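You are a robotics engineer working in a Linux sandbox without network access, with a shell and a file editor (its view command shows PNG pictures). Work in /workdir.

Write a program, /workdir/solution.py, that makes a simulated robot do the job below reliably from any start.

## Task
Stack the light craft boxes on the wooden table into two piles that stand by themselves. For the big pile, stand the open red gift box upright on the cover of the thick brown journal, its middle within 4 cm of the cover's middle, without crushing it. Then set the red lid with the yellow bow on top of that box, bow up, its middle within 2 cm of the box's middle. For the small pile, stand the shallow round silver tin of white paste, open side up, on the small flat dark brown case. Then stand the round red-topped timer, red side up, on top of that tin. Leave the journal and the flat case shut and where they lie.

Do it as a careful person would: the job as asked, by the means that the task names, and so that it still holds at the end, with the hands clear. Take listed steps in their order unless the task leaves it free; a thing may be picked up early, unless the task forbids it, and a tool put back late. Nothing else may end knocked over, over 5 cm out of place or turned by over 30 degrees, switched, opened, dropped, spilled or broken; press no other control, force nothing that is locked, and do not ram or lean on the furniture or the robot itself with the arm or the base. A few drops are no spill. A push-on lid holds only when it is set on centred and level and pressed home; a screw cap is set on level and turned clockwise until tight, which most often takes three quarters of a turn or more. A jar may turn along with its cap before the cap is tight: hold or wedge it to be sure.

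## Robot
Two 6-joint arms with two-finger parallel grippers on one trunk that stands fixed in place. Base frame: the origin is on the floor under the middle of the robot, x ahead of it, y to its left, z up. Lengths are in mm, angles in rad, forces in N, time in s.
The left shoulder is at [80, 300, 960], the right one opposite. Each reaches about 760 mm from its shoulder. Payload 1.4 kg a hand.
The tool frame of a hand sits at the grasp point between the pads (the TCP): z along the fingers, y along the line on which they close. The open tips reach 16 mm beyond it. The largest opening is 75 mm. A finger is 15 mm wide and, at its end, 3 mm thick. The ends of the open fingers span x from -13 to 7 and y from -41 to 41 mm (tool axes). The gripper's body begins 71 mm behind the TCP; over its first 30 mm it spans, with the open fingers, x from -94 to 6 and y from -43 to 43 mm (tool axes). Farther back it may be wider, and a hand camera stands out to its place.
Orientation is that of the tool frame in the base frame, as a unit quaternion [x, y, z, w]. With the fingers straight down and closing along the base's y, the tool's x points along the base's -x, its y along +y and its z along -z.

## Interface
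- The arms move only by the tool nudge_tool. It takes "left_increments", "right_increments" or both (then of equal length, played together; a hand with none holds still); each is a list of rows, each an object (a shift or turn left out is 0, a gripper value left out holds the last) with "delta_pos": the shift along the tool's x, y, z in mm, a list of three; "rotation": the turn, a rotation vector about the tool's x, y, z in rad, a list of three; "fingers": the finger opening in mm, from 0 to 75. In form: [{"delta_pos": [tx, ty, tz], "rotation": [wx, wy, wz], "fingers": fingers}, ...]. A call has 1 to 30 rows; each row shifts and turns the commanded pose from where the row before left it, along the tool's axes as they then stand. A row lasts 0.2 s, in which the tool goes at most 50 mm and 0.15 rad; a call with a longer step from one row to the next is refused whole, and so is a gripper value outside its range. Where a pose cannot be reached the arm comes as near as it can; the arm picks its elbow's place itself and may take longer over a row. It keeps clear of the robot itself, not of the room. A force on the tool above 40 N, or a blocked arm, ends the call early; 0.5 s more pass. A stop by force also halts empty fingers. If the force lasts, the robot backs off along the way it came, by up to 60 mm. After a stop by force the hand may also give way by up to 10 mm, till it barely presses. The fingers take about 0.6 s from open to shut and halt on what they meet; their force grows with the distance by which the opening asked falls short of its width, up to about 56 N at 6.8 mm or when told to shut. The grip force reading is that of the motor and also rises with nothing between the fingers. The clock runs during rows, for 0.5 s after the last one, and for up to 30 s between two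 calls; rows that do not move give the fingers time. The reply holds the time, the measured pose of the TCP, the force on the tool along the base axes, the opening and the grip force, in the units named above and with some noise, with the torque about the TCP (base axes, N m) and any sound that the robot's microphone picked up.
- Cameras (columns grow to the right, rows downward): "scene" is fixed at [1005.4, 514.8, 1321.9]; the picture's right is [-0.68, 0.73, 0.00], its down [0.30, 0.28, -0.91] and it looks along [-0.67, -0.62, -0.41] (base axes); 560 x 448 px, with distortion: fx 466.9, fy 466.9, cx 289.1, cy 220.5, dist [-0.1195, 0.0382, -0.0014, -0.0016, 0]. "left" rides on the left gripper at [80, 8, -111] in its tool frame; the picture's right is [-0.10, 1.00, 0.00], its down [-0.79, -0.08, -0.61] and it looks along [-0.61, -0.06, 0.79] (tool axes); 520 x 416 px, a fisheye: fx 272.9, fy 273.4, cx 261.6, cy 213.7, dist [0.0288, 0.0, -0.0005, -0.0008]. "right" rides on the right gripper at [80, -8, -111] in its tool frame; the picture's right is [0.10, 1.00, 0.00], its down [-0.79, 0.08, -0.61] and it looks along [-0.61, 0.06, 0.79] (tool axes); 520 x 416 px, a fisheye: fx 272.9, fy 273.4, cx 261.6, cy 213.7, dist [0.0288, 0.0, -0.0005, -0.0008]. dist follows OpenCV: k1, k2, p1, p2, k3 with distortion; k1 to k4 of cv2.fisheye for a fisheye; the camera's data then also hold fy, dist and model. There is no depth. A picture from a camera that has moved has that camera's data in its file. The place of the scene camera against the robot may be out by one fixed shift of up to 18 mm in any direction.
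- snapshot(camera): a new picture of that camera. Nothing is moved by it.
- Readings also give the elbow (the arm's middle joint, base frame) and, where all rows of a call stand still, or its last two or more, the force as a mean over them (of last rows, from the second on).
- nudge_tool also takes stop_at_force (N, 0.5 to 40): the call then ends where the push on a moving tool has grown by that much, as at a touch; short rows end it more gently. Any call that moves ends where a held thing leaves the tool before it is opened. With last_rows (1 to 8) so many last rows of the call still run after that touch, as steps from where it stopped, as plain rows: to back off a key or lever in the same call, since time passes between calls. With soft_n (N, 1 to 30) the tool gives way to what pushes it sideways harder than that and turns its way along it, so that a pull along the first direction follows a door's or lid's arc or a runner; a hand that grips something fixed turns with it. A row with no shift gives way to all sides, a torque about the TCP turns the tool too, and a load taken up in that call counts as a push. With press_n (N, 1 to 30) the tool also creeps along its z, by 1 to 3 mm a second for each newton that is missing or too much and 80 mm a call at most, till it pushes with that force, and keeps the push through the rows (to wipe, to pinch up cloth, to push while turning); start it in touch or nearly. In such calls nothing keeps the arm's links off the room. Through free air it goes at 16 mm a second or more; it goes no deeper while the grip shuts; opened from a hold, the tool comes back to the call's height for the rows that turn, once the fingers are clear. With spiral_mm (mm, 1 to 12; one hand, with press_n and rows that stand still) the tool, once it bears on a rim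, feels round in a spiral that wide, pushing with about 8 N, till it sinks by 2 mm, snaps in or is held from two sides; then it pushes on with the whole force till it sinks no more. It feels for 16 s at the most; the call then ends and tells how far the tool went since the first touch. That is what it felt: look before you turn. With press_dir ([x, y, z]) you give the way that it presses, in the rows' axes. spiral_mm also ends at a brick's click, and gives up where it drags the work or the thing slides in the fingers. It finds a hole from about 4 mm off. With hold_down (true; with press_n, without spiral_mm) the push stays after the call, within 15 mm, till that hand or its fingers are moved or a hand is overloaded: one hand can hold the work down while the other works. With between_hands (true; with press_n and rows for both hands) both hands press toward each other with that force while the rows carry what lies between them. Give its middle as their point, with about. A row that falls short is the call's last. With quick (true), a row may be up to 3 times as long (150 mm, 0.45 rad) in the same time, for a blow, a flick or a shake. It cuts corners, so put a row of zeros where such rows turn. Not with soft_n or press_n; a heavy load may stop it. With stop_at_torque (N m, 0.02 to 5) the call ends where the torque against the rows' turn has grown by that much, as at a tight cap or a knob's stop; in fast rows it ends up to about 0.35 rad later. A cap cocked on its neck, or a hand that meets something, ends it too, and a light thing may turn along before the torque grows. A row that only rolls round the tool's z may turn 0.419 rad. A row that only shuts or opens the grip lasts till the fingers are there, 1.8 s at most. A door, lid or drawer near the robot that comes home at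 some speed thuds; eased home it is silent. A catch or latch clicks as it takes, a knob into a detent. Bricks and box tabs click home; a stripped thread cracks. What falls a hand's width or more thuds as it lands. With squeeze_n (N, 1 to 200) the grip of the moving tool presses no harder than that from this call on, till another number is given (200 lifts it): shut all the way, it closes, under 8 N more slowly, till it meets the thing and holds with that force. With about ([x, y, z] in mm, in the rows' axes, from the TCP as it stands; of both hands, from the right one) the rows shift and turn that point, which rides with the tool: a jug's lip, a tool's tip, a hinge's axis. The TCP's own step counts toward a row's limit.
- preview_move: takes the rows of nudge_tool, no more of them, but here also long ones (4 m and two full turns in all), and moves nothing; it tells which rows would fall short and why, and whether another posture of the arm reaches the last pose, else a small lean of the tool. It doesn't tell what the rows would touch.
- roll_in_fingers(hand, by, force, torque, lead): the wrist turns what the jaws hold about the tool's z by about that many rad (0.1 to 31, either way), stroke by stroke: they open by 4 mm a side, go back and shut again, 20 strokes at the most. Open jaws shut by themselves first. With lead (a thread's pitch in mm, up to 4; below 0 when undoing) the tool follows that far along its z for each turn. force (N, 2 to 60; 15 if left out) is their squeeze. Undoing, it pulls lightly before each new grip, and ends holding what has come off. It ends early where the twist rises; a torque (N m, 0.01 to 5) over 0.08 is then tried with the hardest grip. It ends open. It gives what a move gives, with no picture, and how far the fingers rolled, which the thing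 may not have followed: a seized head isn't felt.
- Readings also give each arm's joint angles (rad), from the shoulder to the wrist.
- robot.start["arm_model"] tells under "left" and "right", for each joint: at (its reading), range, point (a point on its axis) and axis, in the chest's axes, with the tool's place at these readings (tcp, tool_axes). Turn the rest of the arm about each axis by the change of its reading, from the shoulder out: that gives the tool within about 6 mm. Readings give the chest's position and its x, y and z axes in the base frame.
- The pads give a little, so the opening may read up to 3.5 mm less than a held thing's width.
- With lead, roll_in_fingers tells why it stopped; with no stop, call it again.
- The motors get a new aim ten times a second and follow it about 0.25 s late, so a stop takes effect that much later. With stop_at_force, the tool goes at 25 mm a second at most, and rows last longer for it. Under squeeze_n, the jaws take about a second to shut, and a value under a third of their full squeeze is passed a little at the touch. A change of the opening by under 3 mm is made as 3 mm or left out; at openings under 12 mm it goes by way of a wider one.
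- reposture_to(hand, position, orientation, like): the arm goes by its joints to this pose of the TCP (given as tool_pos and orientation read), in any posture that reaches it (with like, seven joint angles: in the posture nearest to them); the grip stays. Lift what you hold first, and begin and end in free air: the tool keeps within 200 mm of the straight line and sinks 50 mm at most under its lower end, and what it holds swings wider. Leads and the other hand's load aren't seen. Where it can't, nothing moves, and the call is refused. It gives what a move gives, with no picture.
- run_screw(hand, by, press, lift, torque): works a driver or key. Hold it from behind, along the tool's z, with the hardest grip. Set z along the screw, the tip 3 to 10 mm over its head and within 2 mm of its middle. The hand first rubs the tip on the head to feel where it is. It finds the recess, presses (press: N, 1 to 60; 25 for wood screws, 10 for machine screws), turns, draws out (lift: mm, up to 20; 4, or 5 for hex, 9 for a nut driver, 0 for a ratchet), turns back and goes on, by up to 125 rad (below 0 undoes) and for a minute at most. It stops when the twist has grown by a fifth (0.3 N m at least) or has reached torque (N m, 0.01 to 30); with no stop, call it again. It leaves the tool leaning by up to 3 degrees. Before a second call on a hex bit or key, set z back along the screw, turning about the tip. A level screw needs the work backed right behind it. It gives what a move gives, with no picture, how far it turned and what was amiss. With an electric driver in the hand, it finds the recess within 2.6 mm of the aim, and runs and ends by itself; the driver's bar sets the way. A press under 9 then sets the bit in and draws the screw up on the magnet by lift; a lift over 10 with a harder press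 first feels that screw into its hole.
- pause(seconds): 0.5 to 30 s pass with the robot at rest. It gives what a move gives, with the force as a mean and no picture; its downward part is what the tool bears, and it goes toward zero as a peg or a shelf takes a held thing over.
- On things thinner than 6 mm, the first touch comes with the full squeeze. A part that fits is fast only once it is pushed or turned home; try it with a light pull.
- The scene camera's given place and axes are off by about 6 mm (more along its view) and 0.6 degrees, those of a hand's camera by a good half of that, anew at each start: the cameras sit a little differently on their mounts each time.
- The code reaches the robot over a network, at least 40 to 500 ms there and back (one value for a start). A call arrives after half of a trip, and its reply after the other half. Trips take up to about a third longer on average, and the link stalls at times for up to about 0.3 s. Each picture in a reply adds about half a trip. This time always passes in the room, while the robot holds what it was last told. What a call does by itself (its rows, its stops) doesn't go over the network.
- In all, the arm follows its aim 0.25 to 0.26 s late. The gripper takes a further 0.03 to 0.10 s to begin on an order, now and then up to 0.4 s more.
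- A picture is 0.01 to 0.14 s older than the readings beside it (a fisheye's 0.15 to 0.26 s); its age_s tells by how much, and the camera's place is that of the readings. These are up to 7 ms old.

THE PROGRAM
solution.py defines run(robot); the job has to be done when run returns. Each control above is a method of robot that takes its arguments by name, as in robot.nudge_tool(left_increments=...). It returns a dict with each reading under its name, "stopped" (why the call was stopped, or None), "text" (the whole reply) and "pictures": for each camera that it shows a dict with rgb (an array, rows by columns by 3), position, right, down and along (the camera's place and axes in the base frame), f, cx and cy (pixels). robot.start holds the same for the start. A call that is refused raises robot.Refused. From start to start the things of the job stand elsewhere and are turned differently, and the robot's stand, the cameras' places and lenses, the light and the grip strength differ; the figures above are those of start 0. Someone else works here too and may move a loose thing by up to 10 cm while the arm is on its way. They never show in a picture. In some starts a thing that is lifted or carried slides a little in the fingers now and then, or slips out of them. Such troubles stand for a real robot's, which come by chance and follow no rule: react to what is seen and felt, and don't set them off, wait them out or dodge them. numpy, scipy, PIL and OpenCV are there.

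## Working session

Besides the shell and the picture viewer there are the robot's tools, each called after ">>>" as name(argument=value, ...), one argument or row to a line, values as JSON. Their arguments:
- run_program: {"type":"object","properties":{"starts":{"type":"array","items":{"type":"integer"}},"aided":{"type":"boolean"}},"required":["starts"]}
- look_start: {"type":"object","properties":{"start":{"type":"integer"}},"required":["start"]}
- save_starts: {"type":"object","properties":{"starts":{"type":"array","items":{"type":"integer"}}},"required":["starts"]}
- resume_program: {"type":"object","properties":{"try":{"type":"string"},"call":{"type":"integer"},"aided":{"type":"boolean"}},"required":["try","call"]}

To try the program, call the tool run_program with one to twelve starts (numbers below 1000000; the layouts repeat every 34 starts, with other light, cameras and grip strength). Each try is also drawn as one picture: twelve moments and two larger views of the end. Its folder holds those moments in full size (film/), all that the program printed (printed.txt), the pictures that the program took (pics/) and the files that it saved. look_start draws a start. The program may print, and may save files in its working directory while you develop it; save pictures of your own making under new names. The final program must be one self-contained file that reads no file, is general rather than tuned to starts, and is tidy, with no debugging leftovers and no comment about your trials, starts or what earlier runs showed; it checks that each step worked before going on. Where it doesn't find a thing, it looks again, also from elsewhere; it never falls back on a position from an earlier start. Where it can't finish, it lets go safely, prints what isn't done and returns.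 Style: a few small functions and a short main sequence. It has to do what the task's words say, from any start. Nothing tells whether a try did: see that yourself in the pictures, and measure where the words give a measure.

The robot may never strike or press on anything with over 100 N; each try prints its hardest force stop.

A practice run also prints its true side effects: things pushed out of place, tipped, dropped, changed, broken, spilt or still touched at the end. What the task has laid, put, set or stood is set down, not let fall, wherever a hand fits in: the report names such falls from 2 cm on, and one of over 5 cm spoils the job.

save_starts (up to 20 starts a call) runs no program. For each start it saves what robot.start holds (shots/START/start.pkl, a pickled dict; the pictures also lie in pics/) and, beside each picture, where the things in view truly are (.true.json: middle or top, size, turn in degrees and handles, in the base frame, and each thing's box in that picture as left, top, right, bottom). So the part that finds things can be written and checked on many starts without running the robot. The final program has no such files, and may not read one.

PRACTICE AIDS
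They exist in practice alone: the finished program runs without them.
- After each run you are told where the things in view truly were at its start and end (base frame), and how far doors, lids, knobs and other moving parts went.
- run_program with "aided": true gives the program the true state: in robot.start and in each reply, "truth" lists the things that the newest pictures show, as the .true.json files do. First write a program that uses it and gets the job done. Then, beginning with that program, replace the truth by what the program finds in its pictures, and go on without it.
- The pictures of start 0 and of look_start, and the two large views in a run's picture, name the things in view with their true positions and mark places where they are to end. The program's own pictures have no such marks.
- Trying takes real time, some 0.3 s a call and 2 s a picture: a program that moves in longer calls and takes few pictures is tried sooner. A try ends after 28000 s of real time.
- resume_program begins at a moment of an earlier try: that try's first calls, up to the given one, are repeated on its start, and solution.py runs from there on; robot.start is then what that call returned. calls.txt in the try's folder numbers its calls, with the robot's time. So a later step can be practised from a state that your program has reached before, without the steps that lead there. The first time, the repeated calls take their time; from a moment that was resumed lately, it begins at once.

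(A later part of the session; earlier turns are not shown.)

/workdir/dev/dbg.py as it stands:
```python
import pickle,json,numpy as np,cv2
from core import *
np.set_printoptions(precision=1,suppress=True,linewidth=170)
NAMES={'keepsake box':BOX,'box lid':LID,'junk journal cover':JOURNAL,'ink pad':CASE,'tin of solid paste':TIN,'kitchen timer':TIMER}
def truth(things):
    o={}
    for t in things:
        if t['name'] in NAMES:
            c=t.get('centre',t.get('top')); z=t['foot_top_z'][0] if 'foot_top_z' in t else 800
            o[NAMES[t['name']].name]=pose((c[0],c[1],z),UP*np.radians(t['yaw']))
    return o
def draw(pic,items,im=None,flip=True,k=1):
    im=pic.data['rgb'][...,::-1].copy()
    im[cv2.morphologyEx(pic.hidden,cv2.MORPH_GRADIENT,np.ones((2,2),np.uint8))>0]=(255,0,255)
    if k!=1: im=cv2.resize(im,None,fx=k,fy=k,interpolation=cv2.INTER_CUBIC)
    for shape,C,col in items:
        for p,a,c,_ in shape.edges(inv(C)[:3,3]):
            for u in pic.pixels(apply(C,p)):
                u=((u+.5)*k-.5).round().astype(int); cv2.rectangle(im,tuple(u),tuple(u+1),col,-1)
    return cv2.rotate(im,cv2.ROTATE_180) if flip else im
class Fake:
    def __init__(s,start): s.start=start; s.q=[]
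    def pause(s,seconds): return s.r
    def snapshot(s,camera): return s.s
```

```bash
cd /workdir/dev; cat lg.sh; cat wrap.py; ls ../runs | tail -12; W=200 ./lg.sh 027_start40
```

```text
#!/bin/bash
# lg.sh RUN [pattern] : compact log
f=$(ls -d /workdir/runs/$1* | tail -1)/log.txt
sed -E 's/ +/ /g; s/\[ /[/g; s/\. / /g; s/\.\]/]/g' $f | cut -c1-${W:-175}
"""dev wrapper: logs around core"""
import core,pickle,traceback,time,cv2,numpy as np
from core import *
from dbg import draw,truth
np.set_printoptions(precision=1,suppress=True,linewidth=170)
F=None; LOOKS=[]; STATE={'items':[],'pic':None,'n':0,'tag':''}
def log(*a): print(*a,file=F,flush=True)
def flush():
    if STATE['pic'] is not None: cv2.imwrite('v%02d_%s.jpg'%(STATE['n'],STATE['tag']),draw(STATE['pic'],STATE['items']),[1,88])
def rpy(T): return np.degrees(Rotation.from_matrix(T[:3,:3]).as_euler('xyz'))
class Spy:
    def __init__(s,r): s.r=r; s.start=r.start; s.Refused=r.Refused; s.calls=0; s.truth=None
    def __getattr__(s,k):
        def f(**kw):
            s.calls+=1; o=getattr(s.r,k)(**kw)
            if k=='snapshot': s.truth=o.get('truth')
            if k=='nudge_tool':
                m=[l for l in o['text'].split('\n') if not l.startswith(('t:','left_','right_','chest')) and 'joints allow' not in l]
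                if m or o['stopped']: log('   !!',s.calls,o['stopped'],' '.join(m)[:300])
            return o
        return f
import inspect
def hook(cls,name,fn):
    old=getattr(cls,name); setattr(cls,name,lambda *a,**k: fn(old,*a,**k))
def look(old,H):
    flush(); p=old(H); STATE.update(items=[],pic=p,n=STATE['n']+1,tag=inspect.stack()[2].function)
    tr=H.robot.truth
    LOOKS.append(dict(n=STATE['n'],tag=STATE['tag'],hand=H.name,reply={k:v for k,v in H.reply.items() if k!='text'},data=p.data,error=H.error.copy(),doubt=H.doubt.copy(),mount=H.mount,load=H.load and H.load.name,load_pose=H.load_pose,truth=tr,fits=[]))
    log('look',STATE['n'],STATE['tag'],H.name,'call',H.robot.calls,'t%.0f'%H.reply['t'],H.tool[:3,3],'w',H.opening)
    if tr: log('     T',' | '.join('%s %s y%d t%s z%d'%(t['name'][-5:],[int(x) for x in t['centre'][:2]],t['yaw'],t['tilt'],t['foot_top_z'][0]) for t in tr if t['name'] in ({'right':('keepsake box','box lid'),'left':('tin of solid paste','kitchen timer')}[H.name])))
    return p
RES=[]
def match(old,H,pic,shape,guess,loose=False):
    o=old(H,pic,shape,guess,loose); RES.append((o,guess,o[1].values[6:]@inv(H.doubt)@o[1].values[6:])); return o
def locate(old,H,pic,shape,guesses,least,seen=.4,loose=False):
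    if not len(guesses): return False
    RES.clear(); e=H.error.copy(); guesses=list(guesses); ok=old(H,pic,shape,guesses,least,seen,loose); o=H.where(shape) if ok else None
    RES.sort(key=lambda r:-r[0][1].match*r[0][1].seen**.3)
    LOOKS[-1]['fits'].append((shape.name,guesses,loose,o))
    txt=' '.join('%.2f/%.2f/%.0f'%(r[0][1].match,r[0][1].seen,r[2]) for r in RES[:1 if len(guesses) in(1,9) else 2])
    if o is not None:
        STATE['items'].append((shape,inv(H.tool@H.mount)@o,(0,255,0)))
        log('  ',shape.name,'loose'*loose,o[:3,3],rpy(o),'d',(o-guesses[0])[:2,3] if len(guesses) in(1,9) else 'S',txt,'err',np.r_[np.degrees(H.error[1:6]),H.error[6]])
    else:
        (T,r),g,_=RES[0]
        if len(guesses) in(1,9): STATE['items'].append((shape,inv(corrected(H.reading,e+r.values[6:],H.side)@H.mount)@T,(0,0,255)))
        log('  ',shape.name,'loose'*loose,'NONE',len(guesses),T[:3,3],txt)
    return ok
LAST={}
def fit_(old,*a,**k): r=old(*a,**k); LAST.setdefault('all',[]).append(r); return r
def check_load(old,H,pic):
    LAST['all']=[]; b=H.load_pose
    try: return old(H,pic)
    finally:
        r=max(LAST['all'],key=lambda r:r.match); d=H.load_pose@inv(b); log('   load',H.load.name,d[:3,3],rpy(d),'%.2f/%.2f n%d'%(r.match,r.seen,len(LAST['all'])),'at',(H.tool@H.load_pose)[:3,3],rpy(H.tool@H.load_pose)); STATE['items'].append((H.load,inv(H.mount)@H.load_pose,(0,255,255)))
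def home_in(old,H,tool,*a):
    c=H.robot.calls
    try: old(H,tool,*a)
    finally: log('   home',H.robot.calls-c,'miss',(H.tool-tool)[:3,3],'turn %.1f'%np.degrees(norm(turn_between(H.tool,tool))),'lead',(H.command-H.reading)[:3,3],'slack %.0f'%joints(H.command,H.side)[1])
def lower(old,H,tool):
    c=H.robot.calls; o=old(H,tool); log('   lower',H.robot.calls-c,'miss',(H.tool-tool)[:3,3],'lead',(H.command-H.reading)[:3,3],'call',H.robot.calls); return o
def grip(old,H,*a):
    old(H,*a)
    if a[0]<3: log('   grip',a,H.opening,H.reply[H.name+'_grasp_force'],'call',H.robot.calls)
def pick_up(old,H,shape,place,hold):
    log('PICK',shape.name,'tilt %.0f'%(180-np.degrees(np.arccos(hold[2,2]))),'heading %.0f'%heading_of(place),'bearing %.0f'%H.bearing(place)); return old(H,shape,place,hold)
MOVES=[]
def send(old,H,rows,**k):
    before=H.reading
    try: return old(H,rows,**k)
    finally: MOVES.append(dict(hand=H.name,call=H.robot.calls,before=before,command=H.command.copy(),reading=H.reading,q=H.reply[H.name+'_joint angles'],f=H.reply[H.name+'_ft_force'],load=H.load and H.load.name,rows=len(rows),by=[f.function for f in inspect.stack()[2:7]]))
def glide(old,H,*tools):
    old(H,*tools)
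    if H.load is LID:
        d=inv(H.where(BOX))@H.tool@H.load_pose; g=inv(H.where(BOX))@tools[-1]@H.load_pose
        log('   glide goal',g[:3,3]-UP*97,'at',d[:3,3]-UP*97,rpy(d),'lead',(H.command-H.reading)[:3,3],'slack %.0f'%joints(H.reading,H.side)[1])
hook(Hand,'glide',glide)
hook(Hand,'send',send)
hook(Hand,'look',look);hook(Hand,'match',match);hook(Hand,'locate',locate);hook(core,'fit',fit_);hook(Hand,'check_load',check_load)
hook(Hand,'home_in',home_in);hook(Hand,'lower',lower);hook(Hand,'grip',grip);hook(core,'pick_up',pick_up)
core.print=lambda *a: (print(*a),log('PRINT',*a))
def run(robot):
    global F; F=open('log.txt','w')
    try: core.run(Spy(robot))
    except Exception: traceback.print_exc(file=F); print(traceback.format_exc()[-500:])
    finally: flush(); F.flush(); pickle.dump(LOOKS,open('looks.pkl','wb')); pickle.dump(MOVES,open('moves.pkl','wb'))
026_start24
026_start27
026_start31
026_start8
027_start38
027_start39
027_start40
027_start41
027_start43
027_start44
027_start45
027_start46
look 1 survey right call 4 t8 [299.1 -216.9 1097 ] w 74.9
 T e box [463, -323] y-131 t0 z800 | x lid [421, -116] y-180 t0 z800
 lid [418.4 -102.5 800 ] [-0 -0 3.9] d S 0.99/1.00/1 0.99/1.00/1 err [1 0.4 0.4 1 0.6 0.3]
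 box [466.1 -304.4 800 ] [-0 -0 53.1] d S 0.96/0.94/3 0.38/0.78/0 err [1.6 -0.1 1.4 1.7 0.7 3 ]
 timer [366.7 294.1 800 ] [-0 0 0] d S 1.00/1.00/0 1.00/1.00/0 err [1.4 -0 1.5 1.6 0.7 2.9]
 tin [395.1 95.4 800 ] [-0 -0 0] d S 0.93/1.00/0 0.62/1.00/0 err [1.5 -0 1.5 1.6 0.7 2.9]
 journal [705.6 -110 800 ] [0 0 123.2] d S 0.99/1.00/0 0.73/0.96/0 err [1.5 -0 1.4 1.7 0.7 2.8]
look 2 find right call 7 t16 [606.3 -127.7 929.8] w 74.9
 T e box [463, -323] y-131 t0 z800 | x lid [421, -116] y-180 t0 z800
 journal [705.5 -138.1 800 ] [-0 0 121.8] d [-0.1 -28.1] 0.99/1.00/2 err [0.6 0.3 2.2 0.6 3.6 2.2]
look 3 find right call 10 t21 [423.6 -302.4 998.7] w 74.9
 T e box [463, -323] y-131 t0 z800 | x lid [421, -116] y-180 t0 z800
 box [449.7 -320.1 800 ] [-0.1 -0.1 49.9] d [-5.9 -3.9] 0.97/0.98/2 err [0.6 0.5 2.4 0.5 3.7 2.1]
PICK box tilt 60 heading -40 bearing -3
look 4 pick_up right call 13 t26 [434.1 -223.2 947 ] w 74.9
 T e box [463, -323] y-131 t0 z800 | x lid [421, -116] y-180 t0 z800
 box [449.8 -315.9 800 ] [-0.1 -0 50.4] d [0.1 4.3] 1.00/0.66/0 err [0.3 1 2 0.5 4.1 3.5]
 home 1 miss [-0.1 0.1 0.8] turn 0.4 lead [-0.7 -1 -6.1] slack 217
look 5 pick_up right call 17 t32 [478.9 -257 889.8] w 74.9
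 T e box [463, -323] y-131 t0 z800 | x lid [421, -116] y-180 t0 z800
 box [449.3 -317.3 800 ] [-0.1 -0 48.7] d [-0.5 -1.5] 1.00/0.43/0 err [0.3 0.7 2.2 0.5 4.2 2.7]
 home 2 miss [0.2 0.6 -0.5] turn 0.6 lead [0.4 -2 -2.5] slack 212
 grip (0, 12) 2.7 12.9 call 22
look 6 sight right call 27 t45 [496 -261.4 1024.1] w 2.7
 T e box [503, -329] y-98 t14 z910 | x lid [421, -116] y-180 t0 z800
 load box [1.9 -0 2 ] [-0 -3.5 1.3] 1.00/0.41 n16 at [487.4 -323.7 930.6] [0.8 8.5 -9.6]
 journal [704.8 -140.5 800 ] [0 0 119] d [0.8 -2.2] 1.00/0.94/0 err [0.2 0.9 2.2 0.7 4.1 2.9]
look 7 put_box right call 30 t52 [674.1 -77.9 951.7] w 2.7
 T e box [706, -145] y-83 t6 z848 | x lid [421, -116] y-180 t0 z800
 load box [0.2 -0.1 0.4] [-0 0.5 0.1] 1.00/0.40 n1 at [695.2 -139.4 859.2] [0.6 0.7 5.9]
 home 1 miss [-0.9 1.4 0.3] turn 0.8 lead [3.8 -2.7 -0.6] slack 23
 lower 10 miss [3.1 1.1 4 ] lead [-7.3 -5.1 -17.8] call 41
look 8 find right call 47 t69 [602.7 -153.2 995.1] w 74.9
 T e box [717, -145] y-82 t0 z837 | x lid [421, -116] y-180 t0 z800
 box [705.7 -139.7 837 ] [0 -0 8] d [5.7 2 ] 1.00/1.00/0 err [0.2 0.9 2.3 0.6 4.1 3.3]
look 9 find right call 50 t74 [375.9 -122 954.8] w 74.9
 T e box [717, -145] y-82 t0 z837 | x lid [421, -116] y-180 t0 z800
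 lid [405.9 -109.4 800 ] [-0 0 0.4] d [-1.1 1.1] 0.98/1.00/0 err [0.2 1 2.2 0.6 4 2.4]
PICK lid tilt 60 heading 0 bearing 29
look 10 pick_up right call 53 t80 [351.6 -114.2 909.4] w 74.9
 T e box [717, -145] y-82 t0 z837 | x lid [421, -116] y-180 t0 z800
 lid [405.4 -109.9 800.1] [0 0 -0.1] d [-0.4 -0.5] 0.98/0.82/1 err [0.1 1 2.2 0.5 3.8 1.7]
 home 1 miss [1.3 -0.1 0.8] turn 0.3 lead [-2.2 -0.4 -4.1] slack 326
look 11 pick_up right call 57 t85 [380.7 -113.2 849.6] w 74.9
 T e box [717, -145] y-82 t0 z837 | x lid [421, -116] y-180 t0 z800
 lid [405.5 -111.6 800.1] [0 0.1 -0.2] d [0.1 -1.7] 1.00/1.00/0 err [0.1 0.9 2.1 0.4 3.7 0.9]
 home 1 miss [-0.2 0.6 -1.1] turn 0.2 lead [-1.5 -1 -2.1] slack 327
 grip (0, 15) 17.6 14.3 call 60
look 12 sight right call 66 t100 [644.5 -125.6 1002.8] w 17.6
 T e box [717, -145] y-82 t0 z837 | x lid [685, -123] y-172 t8 z947
 load lid [-1.3 -0.5 -0.3] [-0.6 0.4 0.4] 0.95/0.95 n1 at [676.4 -122.5 960.8] [-7.2 -5.9 8.7]
 box [705.8 -140.6 837 ] [0 -0 8.7] d [-1 0] 1.00/0.52/0 err [0 0.8 2.3 0.4 3.7 0.8]
 glide goal [-11 11 19] at [-7.7 11.8 20.8] [-7.2 -7.9 0.6] lead [4 -2 0.5] slack 80
 glide goal [-5 5 13] at [-6.2 3.5 11 ] [-7.6 -7.2 0.4] lead [4.7 -0.4 2.4] slack 80
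 glide goal [0 0 8] at [-0.4 2.2 7.7] [-7.6 -7.4 0.4] lead [5.4 -2.6 2.7] slack 77
 glide goal [4 -4 4] at [5.3 -3.4 5.9] [-7.4 -7.6 0.7] lead [4.3 -3.1 1 ] slack 74
 glide goal [5 -5 -12] at [7.2 -7.3 -7.5] [-2.3 -2.4 0.4] lead [2.9 -1.5 -3.2] slack 56
 lower 10 miss [5.1 1 -0.7] lead [-4.5 -0.8 -20.3] call 81
look 13 find right call 87 t123 [612.8 -160.1 1034.8] w 74.5
 T e box [726, -148] y-81 t0 z837 | x lid [727, -148] y-172 t0 z908
 lid [716 -139.9 908 ] [0 -0 8.7] d [5.7 4 ] 0.94/1.00/0 err [0 0.8 2.2 0.4 3.8 0.8]
look 14 survey left call 90 t129 [299.2 215.5 1098.9] w 74.9
 T paste [420, 81] y-84 t0 z800 | timer [405, 281] y65 t0 z800
 lid NONE 10 [776.8 -180 800 ] 0.42/0.32/0 0.14/1.00/0
 box NONE 10 [578.4 157.7 800 ] 0.29/1.00/0 0.27/1.00/0
 timer [397.9 296.1 800 ] [0 0 0] d S 0.98/1.00/1 0.98/1.00/0 err [-0.5 0.1 0.6 1.2 0.1 0.3]
 tin [423.7 98 800 ] [0 -0 0] d S 1.00/1.00/0 0.55/1.00/0 err [-0.6 0.1 0.6 1.1 -0 0.4]
 case [573.7 158.2 800 ] [0 -0 78] d S 1.00/1.00/0 1.00/1.00/0 err [-0.8 0.1 0.7 1.1 -0.1 0.2]
look 15 find left call 93 t136 [514.2 166.1 936.5] w 74.9
 T paste [420, 81] y-84 t0 z800 | timer [405, 281] y65 t0 z800
 case [578.3 132.7 800 ] [0 -0 78.1] d [4.6 -25.5] 1.00/1.00/0 err [-0 0 -0.7 -0.3 2.9 0 ]
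look 16 find left call 96 t140 [393.6 94.5 947.8] w 74.9
 T paste [420, 81] y-84 t0 z800 | timer [405, 281] y65 t0 z800
 tin [422.2 79 800 ] [-0 -0 -0] d [-2.7 -6.2] 1.00/1.00/0 err [0 0.1 -0.7 -0.6 3 0.9]
PICK tin tilt 30 heading -30 bearing -31
look 17 pick_up left call 99 t144 [389.9 97.1 877.5] w 74.9
 T paste [420, 81] y-84 t0 z800 | timer [405, 281] y65 t0 z800
 tin [422.2 78.2 800 ] [-0 -0 -0] d [0 -0.8] 0.97/1.00/0 err [0.1 0.1 -0.8 -0.6 3.1 1.5]
 home 1 miss [-0.7 0.4 -0.3] turn 0.0 lead [-1 0.9 -3.1] slack 218
look 18 pick_up left call 103 t149 [387.7 98.2 825.6] w 74.9
 T paste [420, 81] y-84 t0 z800 | timer [405, 281] y65 t0 z800
 tin [422.7 78.3 800 ] [-0 -0 -0] d [0.4 0.1] 0.92/1.00/0 err [0 0.1 -0.8 -0.6 3.1 1.1]
 home 0 miss [-1 0.3 -0.6] turn 0.1 lead [-0.9 0.8 -3 ] slack 218
 home 0 miss [-1.4 -0.3 -1.2] turn 0.2 lead [0.4 1.1 -2 ] slack 184
 grip (0, 16) 70.2 16.0 call 105
look 19 sight left call 110 t160 [567.1 130.8 879.8] w 69.8
 T paste [568, 131] y-64 t1 z838 | timer [405, 281] y65 t0 z800
 load tin [7.4 -0.2 7.9] [-0.3 -10.6 0.2] 0.96/0.79 n16 at [574.1 130 846.5] [0.5 -9.5 -12.6]
 case [578.3 131.5 800 ] [0 0 75.1] d [0.9 0.1] 0.99/0.72/0 err [0.2 -0 -0.8 -0.6 3.1 1 ]
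 lower 12 miss [3.7 -2 3.1] lead [-2.8 0.5 -25.1] call 123
PRINT Trying again: the hand cannot bring the tin to the case.
look 20 find left call 132 t184 [392.2 90.1 953.7] w 74.9
 T paste [424, 79] y-81 t0 z800 | timer [405, 281] y65 t0 z800
 tin [426.2 76.5 800 ] [-0 -0 -30] d [3.6 -1.8] 1.00/1.00/0 err [0.2 -0.1 -0.7 -0.5 3.1 1.2]
look 21 find left call 135 t189 [520.4 139.8 937.3] w 74.9
 T paste [424, 79] y-81 t0 z800 | timer [405, 281] y65 t0 z800
 case [578.4 132 800 ] [0 0 75] d [-0.1 0.4] 1.00/1.00/0 err [0.2 -0.1 -0.8 -0.5 3.1 1 ]
PICK tin tilt 30 heading -30 bearing -31
look 22 pick_up left call 138 t194 [393.1 93.9 872.2] w 74.9
 T paste [411, 0] y-81 t0 z800 | timer [405, 281] y65 t0 z800
 tin NONE 1 [426.1 78.3 800 ] 0.02/1.00/0
 tin NONE 9 [430.2 41.3 800 ] 0.14/0.91/0
 tin NONE 9 [430.2 41.3 800 ] 0.14/0.91/0
PRINT Trying again: the tin is no longer where it was.
look 23 find left call 144 t202 [395.3 88.6 951.1] w 74.9
 T paste [411, 0] y-81 t0 z800 | timer [405, 281] y65 t0 z800
 tin NONE 1 [429.6 80.5 800 ] 0.06/1.00/0
 tin NONE 9 [394.4 83.4 800 ] 0.22/1.00/0
 tin [413.5 -1.9 800 ] [-0 0 0] d S 1.00/1.00/0 0.61/1.00/0 err [0.2 -0.1 -0.8 -0.5 3.1 1.1]
look 24 find left call 147 t206 [362.7 7.5 977.1] w 74.9
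 T paste [411, 0] y-81 t0 z800 | timer [405, 281] y65 t0 z800
 tin [414.2 -2.7 800 ] [-0 0 0] d [0.8 -0.8] 1.00/1.00/0 err [0.2 -0.2 -0.7 -0.5 3.1 1.1]
look 25 find left call 150 t211 [519.8 142.4 936.9] w 74.9
 T paste [411, 0] y-81 t0 z800 | timer [405, 281] y65 t0 z800
 case [578.3 131.7 800 ] [0 0 75] d [0.2 -0.5] 1.00/1.00/0 err [0.2 -0.2 -0.8 -0.5 3.1 0.8]
PICK tin tilt 30 heading -45 bearing -40
look 26 pick_up left call 153 t216 [388.4 25 873.4] w 74.9
 T paste [411, 0] y-81 t0 z800 | timer [405, 281] y65 t0 z800
 tin [413.6 -3.7 800 ] [-0 -0 0] d [-1.2 -0.8] 1.00/1.00/0 err [0.2 -0.1 -0.8 -0.5 3.1 0.8]
 home 1 miss [-0.5 1.3 -0.6] turn 0.2 lead [-1.9 -1.4 -2.9] slack 179
look 27 pick_up left call 157 t220 [384.9 25.4 824.7] w 74.9
 T paste [411, 0] y-81 t0 z800 | timer [405, 281] y65 t0 z800
 tin [412.5 -3.4 800 ] [-0 -0 0] d [-1.1 0.3] 0.94/1.00/0 err [0.2 -0.1 -0.7 -0.5 3.1 0.5]
 home 1 miss [-0.6 0.4 -1.4] turn 0.3 lead [-0.8 -1.8 -1.2] slack 179
 home 0 miss [0.7 -1 0.5] turn 0.4 lead [-1.7 -0.9 -1.5] slack 145
 grip (0, 16) 71.4 13.3 call 160
look 28 sight left call 165 t231 [572.7 131.1 885.7] w 71.4
 T paste [570, 132] y-52 t1 z848 | timer [405, 281] y65 t0 z800
 load tin [6.4 0 4.9] [-0.2 -5.9 0.2] 1.00/0.79 n16 at [574.7 131.1 852 ] [0.4 -5.5 -15.6]
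 case [578.2 131.1 800 ] [0 0 75] d [1.5 -1 ] 0.97/0.72/0 err [0.2 -0.1 -0.7 -0.5 3.2 0.7]
look 29 put_round left call 168 t235 [577.1 129.4 861.6] w 71.4
 T paste [572, 131] y-51 t5 z821 | timer [405, 281] y65 t0 z800
 load tin [-0 -0 -0] [-0.2 0 0.1] 1.00/0.82 n1 at [575.7 130.4 827.9] [0.4 0.5 -15.3]
 home 3 miss [0.1 0.9 -1.4] turn 0.3 lead [4.5 -0.5 1.4] slack 29
 lower 5 miss [2.6 -0.7 3.2] lead [-0.2 0.9 -6.7] call 176
look 30 find left call 182 t250 [526.2 143.3 951 ] w 74.9
 T paste [578, 132] y-50 t0 z816 | timer [405, 281] y65 t0 z800
 tin [581.3 129.3 815 ] [-0 0 -15] d [3.1 -1.8] 1.00/1.00/0 err [0.2 -0.1 -0.7 -0.5 3.2 0.7]
look 31 find left call 185 t254 [379.6 275.5 974.6] w 74.9
 T paste [578, 132] y-50 t0 z816 | timer [405, 281] y65 t0 z800
 timer [407.8 282.9 800 ] [0 0 0] d [-1.4 -0 ] 0.98/1.00/0 err [0.2 -0.3 -0.5 -0.5 3.1 0.5]
PICK timer tilt 30 heading 0 bearing -3
look 32 pick_up left call 188 t259 [369.4 279.4 891.5] w 74.9
 T paste [578, 132] y-50 t0 z816 | timer [405, 281] y65 t0 z800
 timer [410.5 281.2 800 ] [0 0 0] d [2.7 -1.7] 1.00/1.00/0 err [0.3 -0.3 -0.7 -0.6 3.1 1.5]
 home 1 miss [0.3 -0.4 0.1] turn 0.3 lead [-3 2.4 -2.8] slack 289
look 33 pick_up left call 192 t264 [371.8 280.9 828 ] w 74.9
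 T paste [578, 132] y-50 t0 z816 | timer [405, 281] y65 t0 z800
 timer [412.3 281.8 800 ] [0 0 0] d [1.8 0.6] 0.92/1.00/0 err [0.3 -0.4 -0.7 -0.6 3.1 1.5]
 home 3 miss [-0.5 0.5 -0.4] turn 0.2 lead [1.3 1.5 -0 ] slack 285
 home 1 miss [1.1 0.7 0.6] turn 0.4 lead [-1.5 0.1 -1.9] slack 252
 grip (0, 18) 61.2 16.0 call 198
look 34 sight left call 203 t279 [577.6 131.2 900.5] w 61.2
 T paste [578, 132] y-50 t0 z816 | timer [574, 135] y49 t1 z869
 load timer [1 -0 0.4] [0 -0.2 -0 ] 1.00/0.64 n1 at [579.3 131.1 871 ] [0.3 1 -14.5]
 tin [583.5 127.5 815 ] [-0 0 -15] d [-0.6 -0.3] 0.95/0.64/0 err [0.4 -0.4 -0.7 -0.6 3.1 1.7]
look 35 put_round left call 206 t283 [578.5 130 876.9] w 61.2
 T paste [578, 132] y-50 t0 z816 | timer [575, 134] y49 t1 z847
 load timer [0.1 -0 -0.1] [0 0 -0] 1.00/0.64 n1 at [580.1 129.9 847.4] [0.3 1.2 -14.5]
 home 6 miss [0.9 -0.3 0.9] turn 0.1 lead [4.5 -3.2 14.8] slack 46
 lower 7 miss [1.2 -1 0.1] lead [4.1 -2 5.1] call 219
look 36 find left call 225 t301 [528.1 138.6 1004.7] w 74.9
 T paste [579, 132] y-50 t0 z816 | timer [579, 131] y48 t0 z836
 timer [584 127.5 836 ] [-0 0 -15] d [0.5 -0.1] 0.98/1.00/0 err [0.4 -0.4 -0.7 -0.6 3.1 1.7]
```

```bash
cd /workdir/dev; for s in 38 39 41 43 44 45 46; do echo == $s; W=150 ./lg.sh 027_start$s | grep -E "PRINT|!!|PICK|load |NONE [19] "; done
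```

```text
== 38
PICK box tilt 68 heading 2 bearing -10
 load box [-0.1 0.1 -0.3] [-0 0.2 0.2] 1.00/0.35 n1 at [505.1 -322.6 935.1] [0.3 20.9 -8.6]
 load box [0 0.1 -0.1] [-0 -0.1 -0 ] 1.00/0.35 n1 at [736.2 -142.3 857.9] [0.4 0.5 4.9]
PICK lid tilt 60 heading 47 bearing 14
 load lid [-0.1 0.8 1.1] [-0.2 0.5 0.1] 0.98/0.92 n1 at [709.9 -125.3 957.8] [-7.1 -5.7 8.5]
PICK tin tilt 30 heading -30 bearing -35
 load tin [-0 -0.3 0.2] [-0.2 -0.6 0.2] 1.00/0.71 n1 at [561.3 33.2 856.1] [0.4 0.5 -24.7]
 load tin [-0.1 -0.1 0.1] [-0.1 -0.3 0 ] 1.00/0.71 n1 at [566.3 35 831.4] [0.1 -0 -25.2]
PICK timer tilt 38 heading -15 bearing -19
 load timer [0.9 0.1 -0.2] [0.3 0.1 -0.2] 1.00/0.71 n1 at [566.2 36.9 870.4] [-0.3 1.9 -24.8]
 load timer [0.2 0 -0.2] [0.1 0.1 -0.1] 1.00/0.71 n1 at [567.2 35.7 845.7] [-0.1 1.6 -25 ]
== 39
PICK box tilt 60 heading 20 bearing -10
 load box [0.6 1.1 -1 ] [0.7 -0 1.1] 1.00/0.38 n1 at [479.3 -362.9 933.7] [0.3 12.2 -13.4]
 load box [-0.1 0.1 -0.2] [-0.1 -0.2 -0 ] 1.00/0.38 n1 at [711.5 -196.8 857.6] [0.1 0.1 0.8]
PICK lid tilt 60 heading -5 bearing 24
 load lid [-0 0.3 0.3] [0 0.5 0.1] 1.00/0.96 n1 at [690.8 -180.8 956.2] [-7.8 -5.8 3.2]
PICK tin tilt 38 heading -30 bearing -30
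 load tin [5.8 -0.3 3 ] [-0.2 -2.1 0.2] 1.00/0.76 n1 at [552.9 -13 851.2] [0.2 -1.1 -28.4]
 load tin [0 -0.3 0.1] [-0.2 -0.4 0.2] 1.00/0.76 n1 at [551.4 -12.9 825.8] [0.4 0.6 -30.1]
PICK timer tilt 38 heading -0 bearing -6
 !! 146 stopped in row 3 (left hand): the held thing left the tool; the commanded pose is now the measured one stopped in row 3 (left hand): the held 
PRINT Trying again: the left hand has lost its load.
 timer NONE 1 [478 254.2 800 ] 0.26/1.00/0
PICK timer tilt 38 heading -0 bearing -7
 !! 174 stopped in row 8 (left hand): the held thing left the tool; the commanded pose is now the measured one stopped in row 8 (left hand): the held 
PRINT Trying again: the left hand has lost its load.
 timer NONE 1 [463.7 238.1 800 ] 0.01/1.00/0
 timer NONE 9 [454.9 235.2 800 ] 0.07/1.00/0
PICK timer tilt 38 heading -15 bearing -18
 load timer [0.9 0.1 -0.3] [0.2 0 -0.2] 1.00/0.71 n1 at [552.9 -15.4 870.7] [-0.3 1.8 -29.6]
 load timer [0.3 0.1 -0.3] [0.1 0.1 -0 ] 1.00/0.71 n1 at [553.2 -16.3 846.4] [-0.3 1.7 -29.7]
== 41
PICK box tilt 50 heading 19 bearing 3
 box NONE 1 [481.3 -273.5 800 ] 0.89/0.51/1
 box NONE 9 [481.3 -273.5 800 ] 0.89/0.51/1
 load box [1 0.5 3.3] [-0.2 0 -0.2] 0.98/0.63 n1 at [445.4 -290.4 924.7] [0.2 3.3 0.3]
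 load box [0.1 0.1 0.9] [-0 0.8 -0.1] 0.99/0.63 n16 at [614.6 -80.6 856.6] [0.2 0.9 13.2]
PICK lid tilt 60 heading 90 bearing 39
 lid NONE 1 [405.3 -17.9 800.1] 0.87/0.72/1
 lid NONE 9 [405.3 -18 800.1] 0.87/0.72/1
 load lid [-2.2 -0.6 -1.4] [-0.7 0.5 0.9] 0.98/0.96 n1 at [590.6 -67.5 958.4] [-6.7 -5.6 12.5]
PICK tin tilt 30 heading -30 bearing -28
 load tin [4.7 0.2 2.5] [0.1 -1.4 -0.1] 1.00/0.71 n1 at [538.4 271.8 852.6] [0.1 -0.9 23.7]
 load tin [-0.2 -0.3 0.1] [-0.2 -0.4 0.1] 1.00/0.74 n1 at [540 275.1 827.1] [0.4 0.5 -19.1]
PICK timer tilt 30 heading 15 bearing 10
 load timer [0.3 0.1 0.3] [0.1 0 -0.1] 1.00/0.64 n1 at [539.9 277 873.6] [0.2 1.3 -3.7]
 load timer [-0 0.1 0.1] [-0 0 0] 1.00/0.64 n1 at [542.8 276.3 849.5] [0.2 1.2 -3.7]
== 43
 journal NONE 1 [742.5 -167.3 800 ] 0.33/0.89/1
PICK box tilt 68 heading 2 bearing 2
 load box [0 0.1 -0.1] [0 0 0.1] 1.00/0.37 n1 at [501.5 -326.2 931.6] [0.1 20.7 -8.9]
 load box [-0 -0 -0] [-0 0 -0] 1.00/0.37 n1 at [738 -149.5 856.9] [0.1 0.5 4.5]
 lid NONE 1 [524.9 -108.6 800 ] 0.23/0.98/0
PICK lid tilt 63 heading -2 bearing 23
 load lid [-1.7 -0.1 -0.5] [-0.7 0.9 0 ] 0.91/0.95 n1 at [712.4 -133.1 957.3] [-7.1 -5.1 8.6]
PICK tin tilt 38 heading -30 bearing -32
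 load tin [0.4 -0.2 0.2] [-0.3 -0.3 0.3] 1.00/0.72 n1 at [616.8 193.9 854.9] [0.8 0.3 -6.4]
 load tin [-0 -0.2 0 ] [-0.2 -0.2 0.2] 1.00/0.72 n1 at [617.6 190.7 827.4] [0.4 0.7 -6.2]
PICK timer tilt 38 heading 15 bearing 10
 load timer [0.7 0 0.7] [0 -0.3 -0 ] 1.00/0.70 n1 at [618.7 188.3 869.1] [0.2 0.9 -5.3]
 load timer [-0 0 0] [-0 -0 0] 1.00/0.70 n1 at [619.9 187.5 846 ] [0.2 0.8 -5.5]
== 44
PICK box tilt 50 heading -2 bearing 7
 load box [0.9 0 0.8] [0.1 0.8 -0.1] 1.00/0.43 n1 at [457.8 -272 930 ] [-0 3 1.1]
 load box [-0.2 -0.1 -0.1] [-0.2 0.4 0.1] 1.00/0.42 n1 at [620.4 -59.3 856.8] [0.4 0.7 15.2]
PICK lid tilt 60 heading 90 bearing 43
 lid NONE 1 [372.4 -9.9 800.1] 0.80/0.73/1
 lid NONE 9 [372.6 -9.8 800.1] 0.80/0.72/1
 load lid [-0.2 0.4 0.7] [-0.7 0.1 0.1] 0.99/0.95 n1 at [597.8 -46.1 954.6] [-7.4 -5.8 15.8]
PICK tin tilt 30 heading -30 bearing -33
 tin NONE 1 [360.1 105.4 800 ] 0.00/1.00/0
PRINT Trying again: the tin is no longer where it was.
PICK tin tilt 30 heading -30 bearing -36
 load tin [0.7 0 0.6] [0 -0.5 -0 ] 1.00/0.71 n1 at [469.3 251 854.5] [0.2 0.6 -2.7]
 load tin [-0.1 0.1 0.2] [0.1 -0.2 -0.1] 1.00/0.71 n1 at [472.4 252.5 830.1] [0 -0 -2.4]
PICK timer tilt 30 heading 15 bearing 18
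 load timer [0.6 -0.1 0.1] [-0.2 -0.1 0.1] 1.00/0.64 n1 at [470.9 254.8 871.9] [0.2 1.1 -2.8]
 load timer [0.1 0 -0.2] [-0.1 0 0 ] 1.00/0.64 n1 at [474.9 255.9 847.9] [0.2 1.3 -2.6]
== 45
 box NONE 1 [456.1 -251.6 800 ] 0.15/0.99/0
 box NONE 9 [472.9 -284.6 800 ] 0.30/0.96/0
 box NONE 1 [423.9 -306.9 800 ] 0.88/0.98/3
 box NONE 9 [424.4 -306.8 800 ] 0.89/0.98/2
PICK box tilt 50 heading 21 bearing -1
 box NONE 1 [419.6 -300.1 800 ] 0.86/0.53/1
 load box [-1.1 -0.2 0.1] [-0.2 -0.5 -0.3] 1.00/0.47 n1 at [453.8 -370.3 930 ] [-0.3 2.4 -12.1]
 journal NONE 1 [678.4 -198.1 800 ] 0.89/0.99/0
 journal NONE 9 [678.4 -198.1 800 ] 0.89/0.99/0
 load box [-0.1 -0.1 -0.1] [-0.1 -0.1 0.1] 1.00/0.47 n1 at [668.5 -197.6 861.3] [0.5 -0.2 1.3]
PICK lid tilt 60 heading 2 bearing 33
 load lid [-0.2 -0.2 0 ] [-0.2 -0.5 0 ] 0.99/0.99 n1 at [653.5 -179.8 958.3] [-8 -6.7 1.3]
 !! 88 None right hand out of reach, approached as far as the arm can: row 1 (row 1: the arm can't take that pose from this posture; short by 0.0 mm a
PRINT Trying again: the right arm stopped short: out of reach.
PICK tin tilt 30 heading -30 bearing -34
 load tin [0.2 -0.5 0 ] [-0.4 -0.3 0.3] 1.00/0.71 n1 at [561.3 39.4 857.1] [0.5 0.5 -32.3]
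 load tin [-0.1 -0.3 0.1] [-0.3 -0.3 0.2] 1.00/0.71 n1 at [564.3 41.7 831.1] [0.4 0.3 -32.5]
PICK timer tilt 38 heading -15 bearing -12
 load timer [0.4 -0.1 0 ] [-0.2 -0.2 0.2] 1.00/0.68 n1 at [565.5 43.3 871.1] [0.2 1.5 -32.2]
 load timer [0.1 -0 -0.1] [-0.1 -0 0 ] 1.00/0.68 n1 at [565.2 43.7 848.2] [0.1 1.6 -32.2]
== 46
PICK box tilt 55 heading -13 bearing -1
 load box [-0 0.1 -0.2] [-0.1 -0.1 0.2] 1.00/0.39 n1 at [488.9 -304.8 928.1] [0.1 8.1 -6 ]
 load box [1.2 0 1 ] [-0 -0.6 0.1] 1.00/0.39 n1 at [683.7 -104.5 856.1] [0.5 -0.2 8.9]
PICK lid tilt 60 heading 69 bearing 25
 load lid [0.2 0.6 0.4] [-0.4 0.9 0.3] 0.99/0.94 n1 at [660.9 -90.8 956.3] [-7.2 -5.3 9.9]
PICK tin tilt 38 heading -15 bearing -17
 load tin [0.4 -0.3 0.1] [-0.4 -0.2 0.3] 1.00/0.72 n1 at [572.2 52.3 853.7] [0.5 1 -20.9]
 load tin [0.1 -0.1 0 ] [-0.1 -0 0.1] 1.00/0.72 n1 at [575.7 49.9 829.2] [0.5 0.7 -22 ]
PICK timer tilt 38 heading -0 bearing 2
 load timer [9.4 0.1 6.8] [0.3 -6.9 -0.2] 1.00/0.66 n16 at [575.2 47.1 861.4] [-0.2 -5 -21.5]
 load timer [0.1 0.1 0.1] [-0 0.3 0 ] 1.00/0.66 n1 at [576.2 47.2 844.5] [0.3 1.6 -22 ]
```

```bash
cd /workdir/dev; W=420 ./lg.sh 027_start45 | sed -n '/PICK lid/,/survey left/p'; echo; W=170 ./lg.sh 027_start39 | sed -n '/PICK timer/,$p' | head -70
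```

```text
PICK lid tilt 60 heading 2 bearing 33
look 11 pick_up right call 59 t85 [344.7 -87 906.7] w 74.8
 T e box [689, -199] y1 t0 z837 | x lid [414, -85] y-178 t0 z800
 lid [397.9 -82.9 800 ] [0 0 1.9] d [-0.6 -1.5] 0.98/0.82/1 err [0.6 0.2 3.4 0.6 -1.3 1.5]
 home 1 miss [-0.1 -0.1 1 ] turn 0.3 lead [-1.7 0.6 -3.8] slack 318
look 12 pick_up right call 63 t90 [372.2 -87.6 849.9] w 74.8
 T e box [689, -199] y1 t0 z837 | x lid [414, -85] y-178 t0 z800
 lid [398 -82.9 800 ] [-0 0.1 1.8] d [0.1 -0 ] 1.00/0.99/1 err [0.5 0.1 3.3 0.5 -1.4 0.3]
 home 0 miss [0.7 0.3 1.2] turn 0.6 lead [-1.7 0.7 -3.7] slack 318
 grip (0, 15) 17.6 16.7 call 65
look 13 sight right call 71 t103 [622.4 -177.3 1004.7] w 17.4
 T e box [689, -199] y1 t0 z837 | x lid [662, -176] y-178 t10 z941
 load lid [-0.2 -0.2 0 ] [-0.2 -0.5 0 ] 0.99/0.99 n1 at [653.5 -179.8 958.3] [-8 -6.7 1.3]
 box [678.4 -199.8 836.9] [0 -0 0.4] d [-1.2 0 ] 0.99/0.51/0 err [0.5 0.1 3.3 0.5 -1.4 0.3]
 glide goal [-11 11 19] at [-10.5 12.9 22.9] [-7.1 -7.8 0.6] lead [5.1 -2.3 -0 ] slack 111
 glide goal [-5 5 13] at [-4.8 4.4 11.6] [-7.3 -7.5 0.5] lead [5.1 -1.4 1.4] slack 110
 glide goal [0 -0 8] at [-1.5 0.5 5.7] [-7.9 -7.3 0.7] lead [6.5 -2.1 3.8] slack 109
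 glide goal [4 -4 4] at [5.6 -2.9 6.2] [-7.6 -7.6 0.4] lead [5.1 -3.3 1.7] slack 105
 glide goal [5 -5 -12] at [8.4 -6 -6.9] [-1.9 -2.6 0.4] lead [3.1 -2.3 -2.9] slack 89
 lower 11 miss [5 0.9 -1.4] lead [-5.8 -2.1 -22.5] call 87
 !! 88 None right hand out of reach, approached as far as the arm can: row 1 (row 1: the arm can't take that pose from this posture; short by 0.0 mm and 0.052 rad)
PRINT Trying again: the right arm stopped short: out of reach.
look 14 find right call 94 t125 [577.3 -215.7 1011.1] w 75.0
 T e box [700, -204] y0 t0 z837 | x lid [700, -204] y180 t0 z908
 lid [689.8 -201.4 907.9] [0 -0 0.1] d [7.4 2.4] 0.95/1.00/0 err [0.4 0.1 3.3 0.5 -1.4 0.3]
look 15 survey left call 97 t131 [300.7 215 1100.7] w 75.0

PICK timer tilt 38 heading -0 bearing -6
look 23 pick_up left call 137 t184 [456.1 250.6 894.6] w 75.0
 T paste [564, -20] y148 t0 z816 | timer [503, 245] y-133 t0 z800
 timer [496.5 247.9 800 ] [-0 -0 -0] d [0.7 -2.5] 1.00/1.00/0 err [0.6 0.1 1.6 0.4 4 3.2]
 home 1 miss [0.9 0.5 0.4] turn 0.5 lead [-1.9 -0.6 -3.2] slack 235
look 24 pick_up left call 141 t189 [458.2 248.2 828.2] w 75.0
 T paste [564, -20] y148 t0 z816 | timer [503, 245] y-133 t0 z800
 timer [497.5 247.3 800 ] [0 -0 -0] d [1 -0.6] 0.96/1.00/0 err [0.6 0.2 1.5 0.4 4 3.8]
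 home 0 miss [-0.6 0.9 1 ] turn 0.4 lead [-1.7 -0.4 -3 ] slack 235
 home 1 miss [-0.5 -1.1 -0.5] turn 0.4 lead [0.7 2.1 -1.3] slack 199
 grip (0, 18) 61.2 18.3 call 144
 !! 146 stopped in row 3 (left hand): the held thing left the tool; the commanded pose is now the measured one stopped in row 3 (left hand): the held thing left the tool;
PRINT Trying again: the left hand has lost its load.
look 25 find left call 152 t204 [464.6 241.5 974 ] w 75.0
 T paste [564, -20] y148 t0 z816 | timer [469, 244] y-140 t0 z800
 timer NONE 1 [478 254.2 800 ] 0.26/1.00/0
 timer [462.5 247.8 800 ] [0 -0 -0] d [-35 0.5] 0.98/1.00/0 err [0.6 0.2 1.5 0.4 4 3.7]
look 26 find left call 155 t209 [495.3 12.6 945.5] w 75.0
 T paste [564, -20] y148 t0 z816 | timer [469, 244] y-140 t0 z800
 tin [560.7 -20.4 815 ] [-0 -0 -30.1] d [-1.3 2.1] 1.00/1.00/0 err [0.6 0.2 1.6 0.4 4 3.9]
PICK timer tilt 38 heading -0 bearing -7
look 27 pick_up left call 158 t214 [421 247.6 889.4] w 75.0
 T paste [564, -20] y148 t0 z816 | timer [469, 244] y-140 t0 z800
 timer [461.8 248.5 800 ] [0 -0 -0] d [-0.1 0.6] 1.00/1.00/0 err [0.6 0.4 1.5 0.4 4 4 ]
 home 1 miss [0.2 -0.4 0.9] turn 0.3 lead [0 0.6 -4.9] slack 267
look 28 pick_up left call 162 t219 [422.8 248.2 828.7] w 75.0
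 T paste [564, -20] y148 t0 z816 | timer [469, 244] y-140 t0 z800
 timer [463.2 247.8 800 ] [0 -0 -0] d [1.4 -0.7] 0.94/1.00/0 err [0.6 0.4 1.5 0.3 4 4.3]
 home 6 miss [-0.5 0.6 -1.3] turn 0.4 lead [-1.4 -0.8 -0.1] slack 267
 home 1 miss [-1.3 -0.4 0.3] turn 0.2 lead [1.3 1.1 -2.1] slack 233
 grip (0, 18) 61.4 18.5 call 171
 !! 174 stopped in row 8 (left hand): the held thing left the tool; the commanded pose is now the measured one stopped in row 8 (left hand): the held thing left the tool;
PRINT Trying again: the left hand has lost its load.
look 29 find left call 180 t241 [430 239.6 973.5] w 73.0
 T paste [564, -20] y148 t0 z816 | timer [490, 160] y-145 t0 z800
 timer NONE 1 [463.7 238.1 800 ] 0.01/1.00/0
 timer NONE 9 [454.9 235.2 800 ] 0.07/1.00/0
 timer [482.6 164.7 800 ] [-0 0 0] d S 0.98/1.00/0 0.53/1.00/0 err [0.6 0.4 1.5 0.3 4 4.3]
look 30 find left call 183 t246 [434.1 153.3 999 ] w 73.0
 T paste [564, -20] y148 t0 z816 | timer [490, 160] y-145 t0 z800
 timer [481.9 161.5 800 ] [-0 0 -0] d [-0.6 -3.1] 0.98/1.00/0 err [0.5 0.4 1.7 0.3 4 4.5]
look 31 find left call 186 t250 [493.4 12.8 949.5] w 73.0
 T paste [564, -20] y148 t0 z816 | timer [490, 160] y-145 t0 z800
 tin [559.2 -20.4 815 ] [-0 -0 -30.1] d [-1.2 0 ] 1.00/1.00/0 err [0.5 0.4 1.7 0.3 4 4.6]
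PICK timer tilt 38 heading -15 bearing -18
look 32 pick_up left call 189 t255 [445.1 171.6 890.8] w 73.0
 T paste [564, -20] y148 t0 z816 | timer [490, 160] y-145 t0 z800
 timer [482.7 164.5 800 ] [-0 -0 0] d [1.1 2.8] 1.00/1.00/0 err [0.5 0.5 1.7 0.5 4 4.8]
 home 1 miss [-0.7 -0.2 -0.2] turn 0.2 lead [0.6 1.7 -3.2] slack 232
look 33 pick_up left call 193 t259 [444.3 174.5 827.7] w 73.0
 T paste [564, -20] y148 t0 z816 | timer [490, 160] y-145 t0 z800
 timer [483.8 163.3 800 ] [-0 -0 0] d [1.1 -1.2] 0.96/1.00/0 err [0.5 0.5 1.7 0.5 4 4.6]
 home 2 miss [-0.8 0.1 -1.3] turn 0.2 lead [2.8 0.9 -0.1] slack 228
 home 3 miss [0.1 1 -0.7] turn 0.3 lead [-1.3 1.7 -5.3] slack 197
 grip (0, 18) 61.6 17.3 call 200
look 34 sight left call 205 t275 [551.8 -13.3 898.5] w 61.6
 T paste [564, -20] y148 t0 z816 | timer [559, -16] y-159 t2 z869
 load timer [0.9 0.1 -0.3] [0.2 0 -0.2] 1.00/0.71 n1 at [552.9 -15.4 870.7] [-0.3 1.8 -29.6]
 tin [558.5 -19.1 815 ] [-0 -0 -30.1] d [0.1 0.1] 1.00/0.69/0 err [0.7 0.4 1.6 0.5 3.9 4.9]
look 35 put_round left call 208 t278 [552.5 -14.5 874.1] w 61.6
 T paste [564, -20] y148 t0 z816 | timer [559, -17] y-159 t2 z845
 load timer [0.3 0.1 -0.3] [0.1 0.1 -0 ] 1.00/0.71 n1 at [553.2 -16.3 846.4] [-0.3 1.7 -29.7]
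 home 2 miss [-0.7 0.1 -4.6] turn 0.6 lead [5.6 -2.6 10.9] slack 42
 lower 6 miss [1.3 -1.3 -0 ] lead [4.4 -2.1 -0.8] call 216
look 36 find left call 222 t291 [491.3 11.9 980.8] w 75.0
 T paste [564, -20] y148 t0 z816 | timer [565, -20] y-160 t0 z836
 timer [559.8 -19.5 836 ] [-0 -0 -30.1] d [1.3 -0.5] 1.00/1.00/0 err [0.7 0.4 1.6 0.5 4 5.1]
```

```bash
cd /workdir/dev; python mv.py 027_start39 143 152; sed -n 143,152p ../runs/027_start39/calls.txt | cut -c1-260; ls ../runs/027_start39 | head -60; cat mv.py
```

```text
143 home_in 1 pos [0. 0. 0.] rot [0. 0. 0.] lead [ 0.7  2.1 -1.3] qlag [ 0.3 -0.2  0.1] f [-4.2  0.   0.6]
144 grip 1 pos [0.5 0.7 0.3] rot [ 0.2 -0.1 -0.1] lead [ 0.2  1.4 -1.6] qlag [ 0.3 -0.2  0.2] f [-3.3  0.5  0.2]
145 move 3 pos [-12.    2.2   6.7] rot [ 0.5  3.1 -0.1] lead [12.1 -1.4 18.7] qlag [-1.5 -1.2 -0.5] f [-0.1 -0.3 -4.3]
146 move 3 pos [-4.1 -0.5 66.7] rot [-0.   0.7 -0.4] lead [0. 0. 0.] qlag [0. 0. 0.] f [ 0.1 -0.9  1.5]
147 grip 1 pos [-4.   0.7 66.8] rot [-0.   0.7 -0.3] lead [-0.1 -1.2 -0.1] qlag [ 0. -0. -0.] f [-0.1 -0.3 -1.2]
148 move 6 pos [-33.7   3.  121. ] rot [ 0.   1.4 -0.5] lead [ 1.7 -2.3  6.5] qlag [-0.3 -0.8  0.5] f [ 0.3  0.5 -2. ]
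149 grip 1 pos [-33.6   3.  121. ] rot [ 0.   1.4 -0.5] lead [ 1.6 -2.3  6.5] qlag [-0.4 -0.8  0.5] f [ 0.3  0.6 -2.3]
150 move 6 pos [-30.   -4.6 143.7] rot [ 1.4 22.1 -6.5] lead [ 0.5 -1.2 -1.6] qlag [ 0.8 -0.9  0.7] f [-4.7  1.6 -2. ]
143 191.2 s nudge_tool
144 193.0 s nudge_tool
145 194.2 s nudge_tool
146 196.5 s nudge_tool
147 197.5 s nudge_tool
148 199.3 s nudge_tool
149 200.1 s nudge_tool
150 201.9 s nudge_tool
151 204.0 s pause
152 204.1 s snapshot
calls.txt
film
film.png
log.txt
looks.pkl
moves.pkl
pics
printed.txt
solution.py
v01_survey.jpg
v02_find.jpg
v03_find.jpg
v04_pick_up.jpg
v05_pick_up.jpg
v06_sight.jpg
v07_put_box.jpg
v08_find.jpg
v09_find.jpg
v10_pick_up.jpg
v11_pick_up.jpg
v12_sight.jpg
v13_find.jpg
v14_survey.jpg
v15_find.jpg
v16_find.jpg
v17_pick_up.jpg
v18_pick_up.jpg
v19_sight.jpg
v20_put_round.jpg
v21_find.jpg
v22_find.jpg
v23_pick_up.jpg
v24_pick_up.jpg
v25_find.jpg
v26_find.jpg
v27_pick_up.jpg
v28_pick_up.jpg
v29_find.jpg
v30_find.jpg
v31_find.jpg
v32_pick_up.jpg
v33_pick_up.jpg
v34_sight.jpg
v35_put_round.jpg
v36_find.jpg
import pickle,glob,sys,numpy as np
from core import *
np.set_printoptions(precision=1,suppress=True,linewidth=170)
d=sorted(glob.glob('/workdir/runs/'+sys.argv[1]+'*'))[-1]
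M=pickle.load(open(d+'/moves.pkl','rb')); a,b=int(sys.argv[2]),int(sys.argv[3])
m=[x for x in M if a<=x['call']<=b]; ref=m[0]['reading']; side=1 if m[0]['hand']=='left' else -1
for x in m:
    by=[f for f in x['by'] if f not in('<lambda>','steer','send')]
    print(x['call'],by[0][:7],x['rows'],'pos',(x['reading']-ref)[:3,3],'rot',np.degrees(ref[:3,:3]@turn_between(ref,x['reading'])),'lead',(x['command']-x['reading'])[:3,3],'qlag',np.degrees(joints(x['command'],side)[0]-joints(x['reading'],side)[0])[1:4],'f',np.array(x['f']))
```

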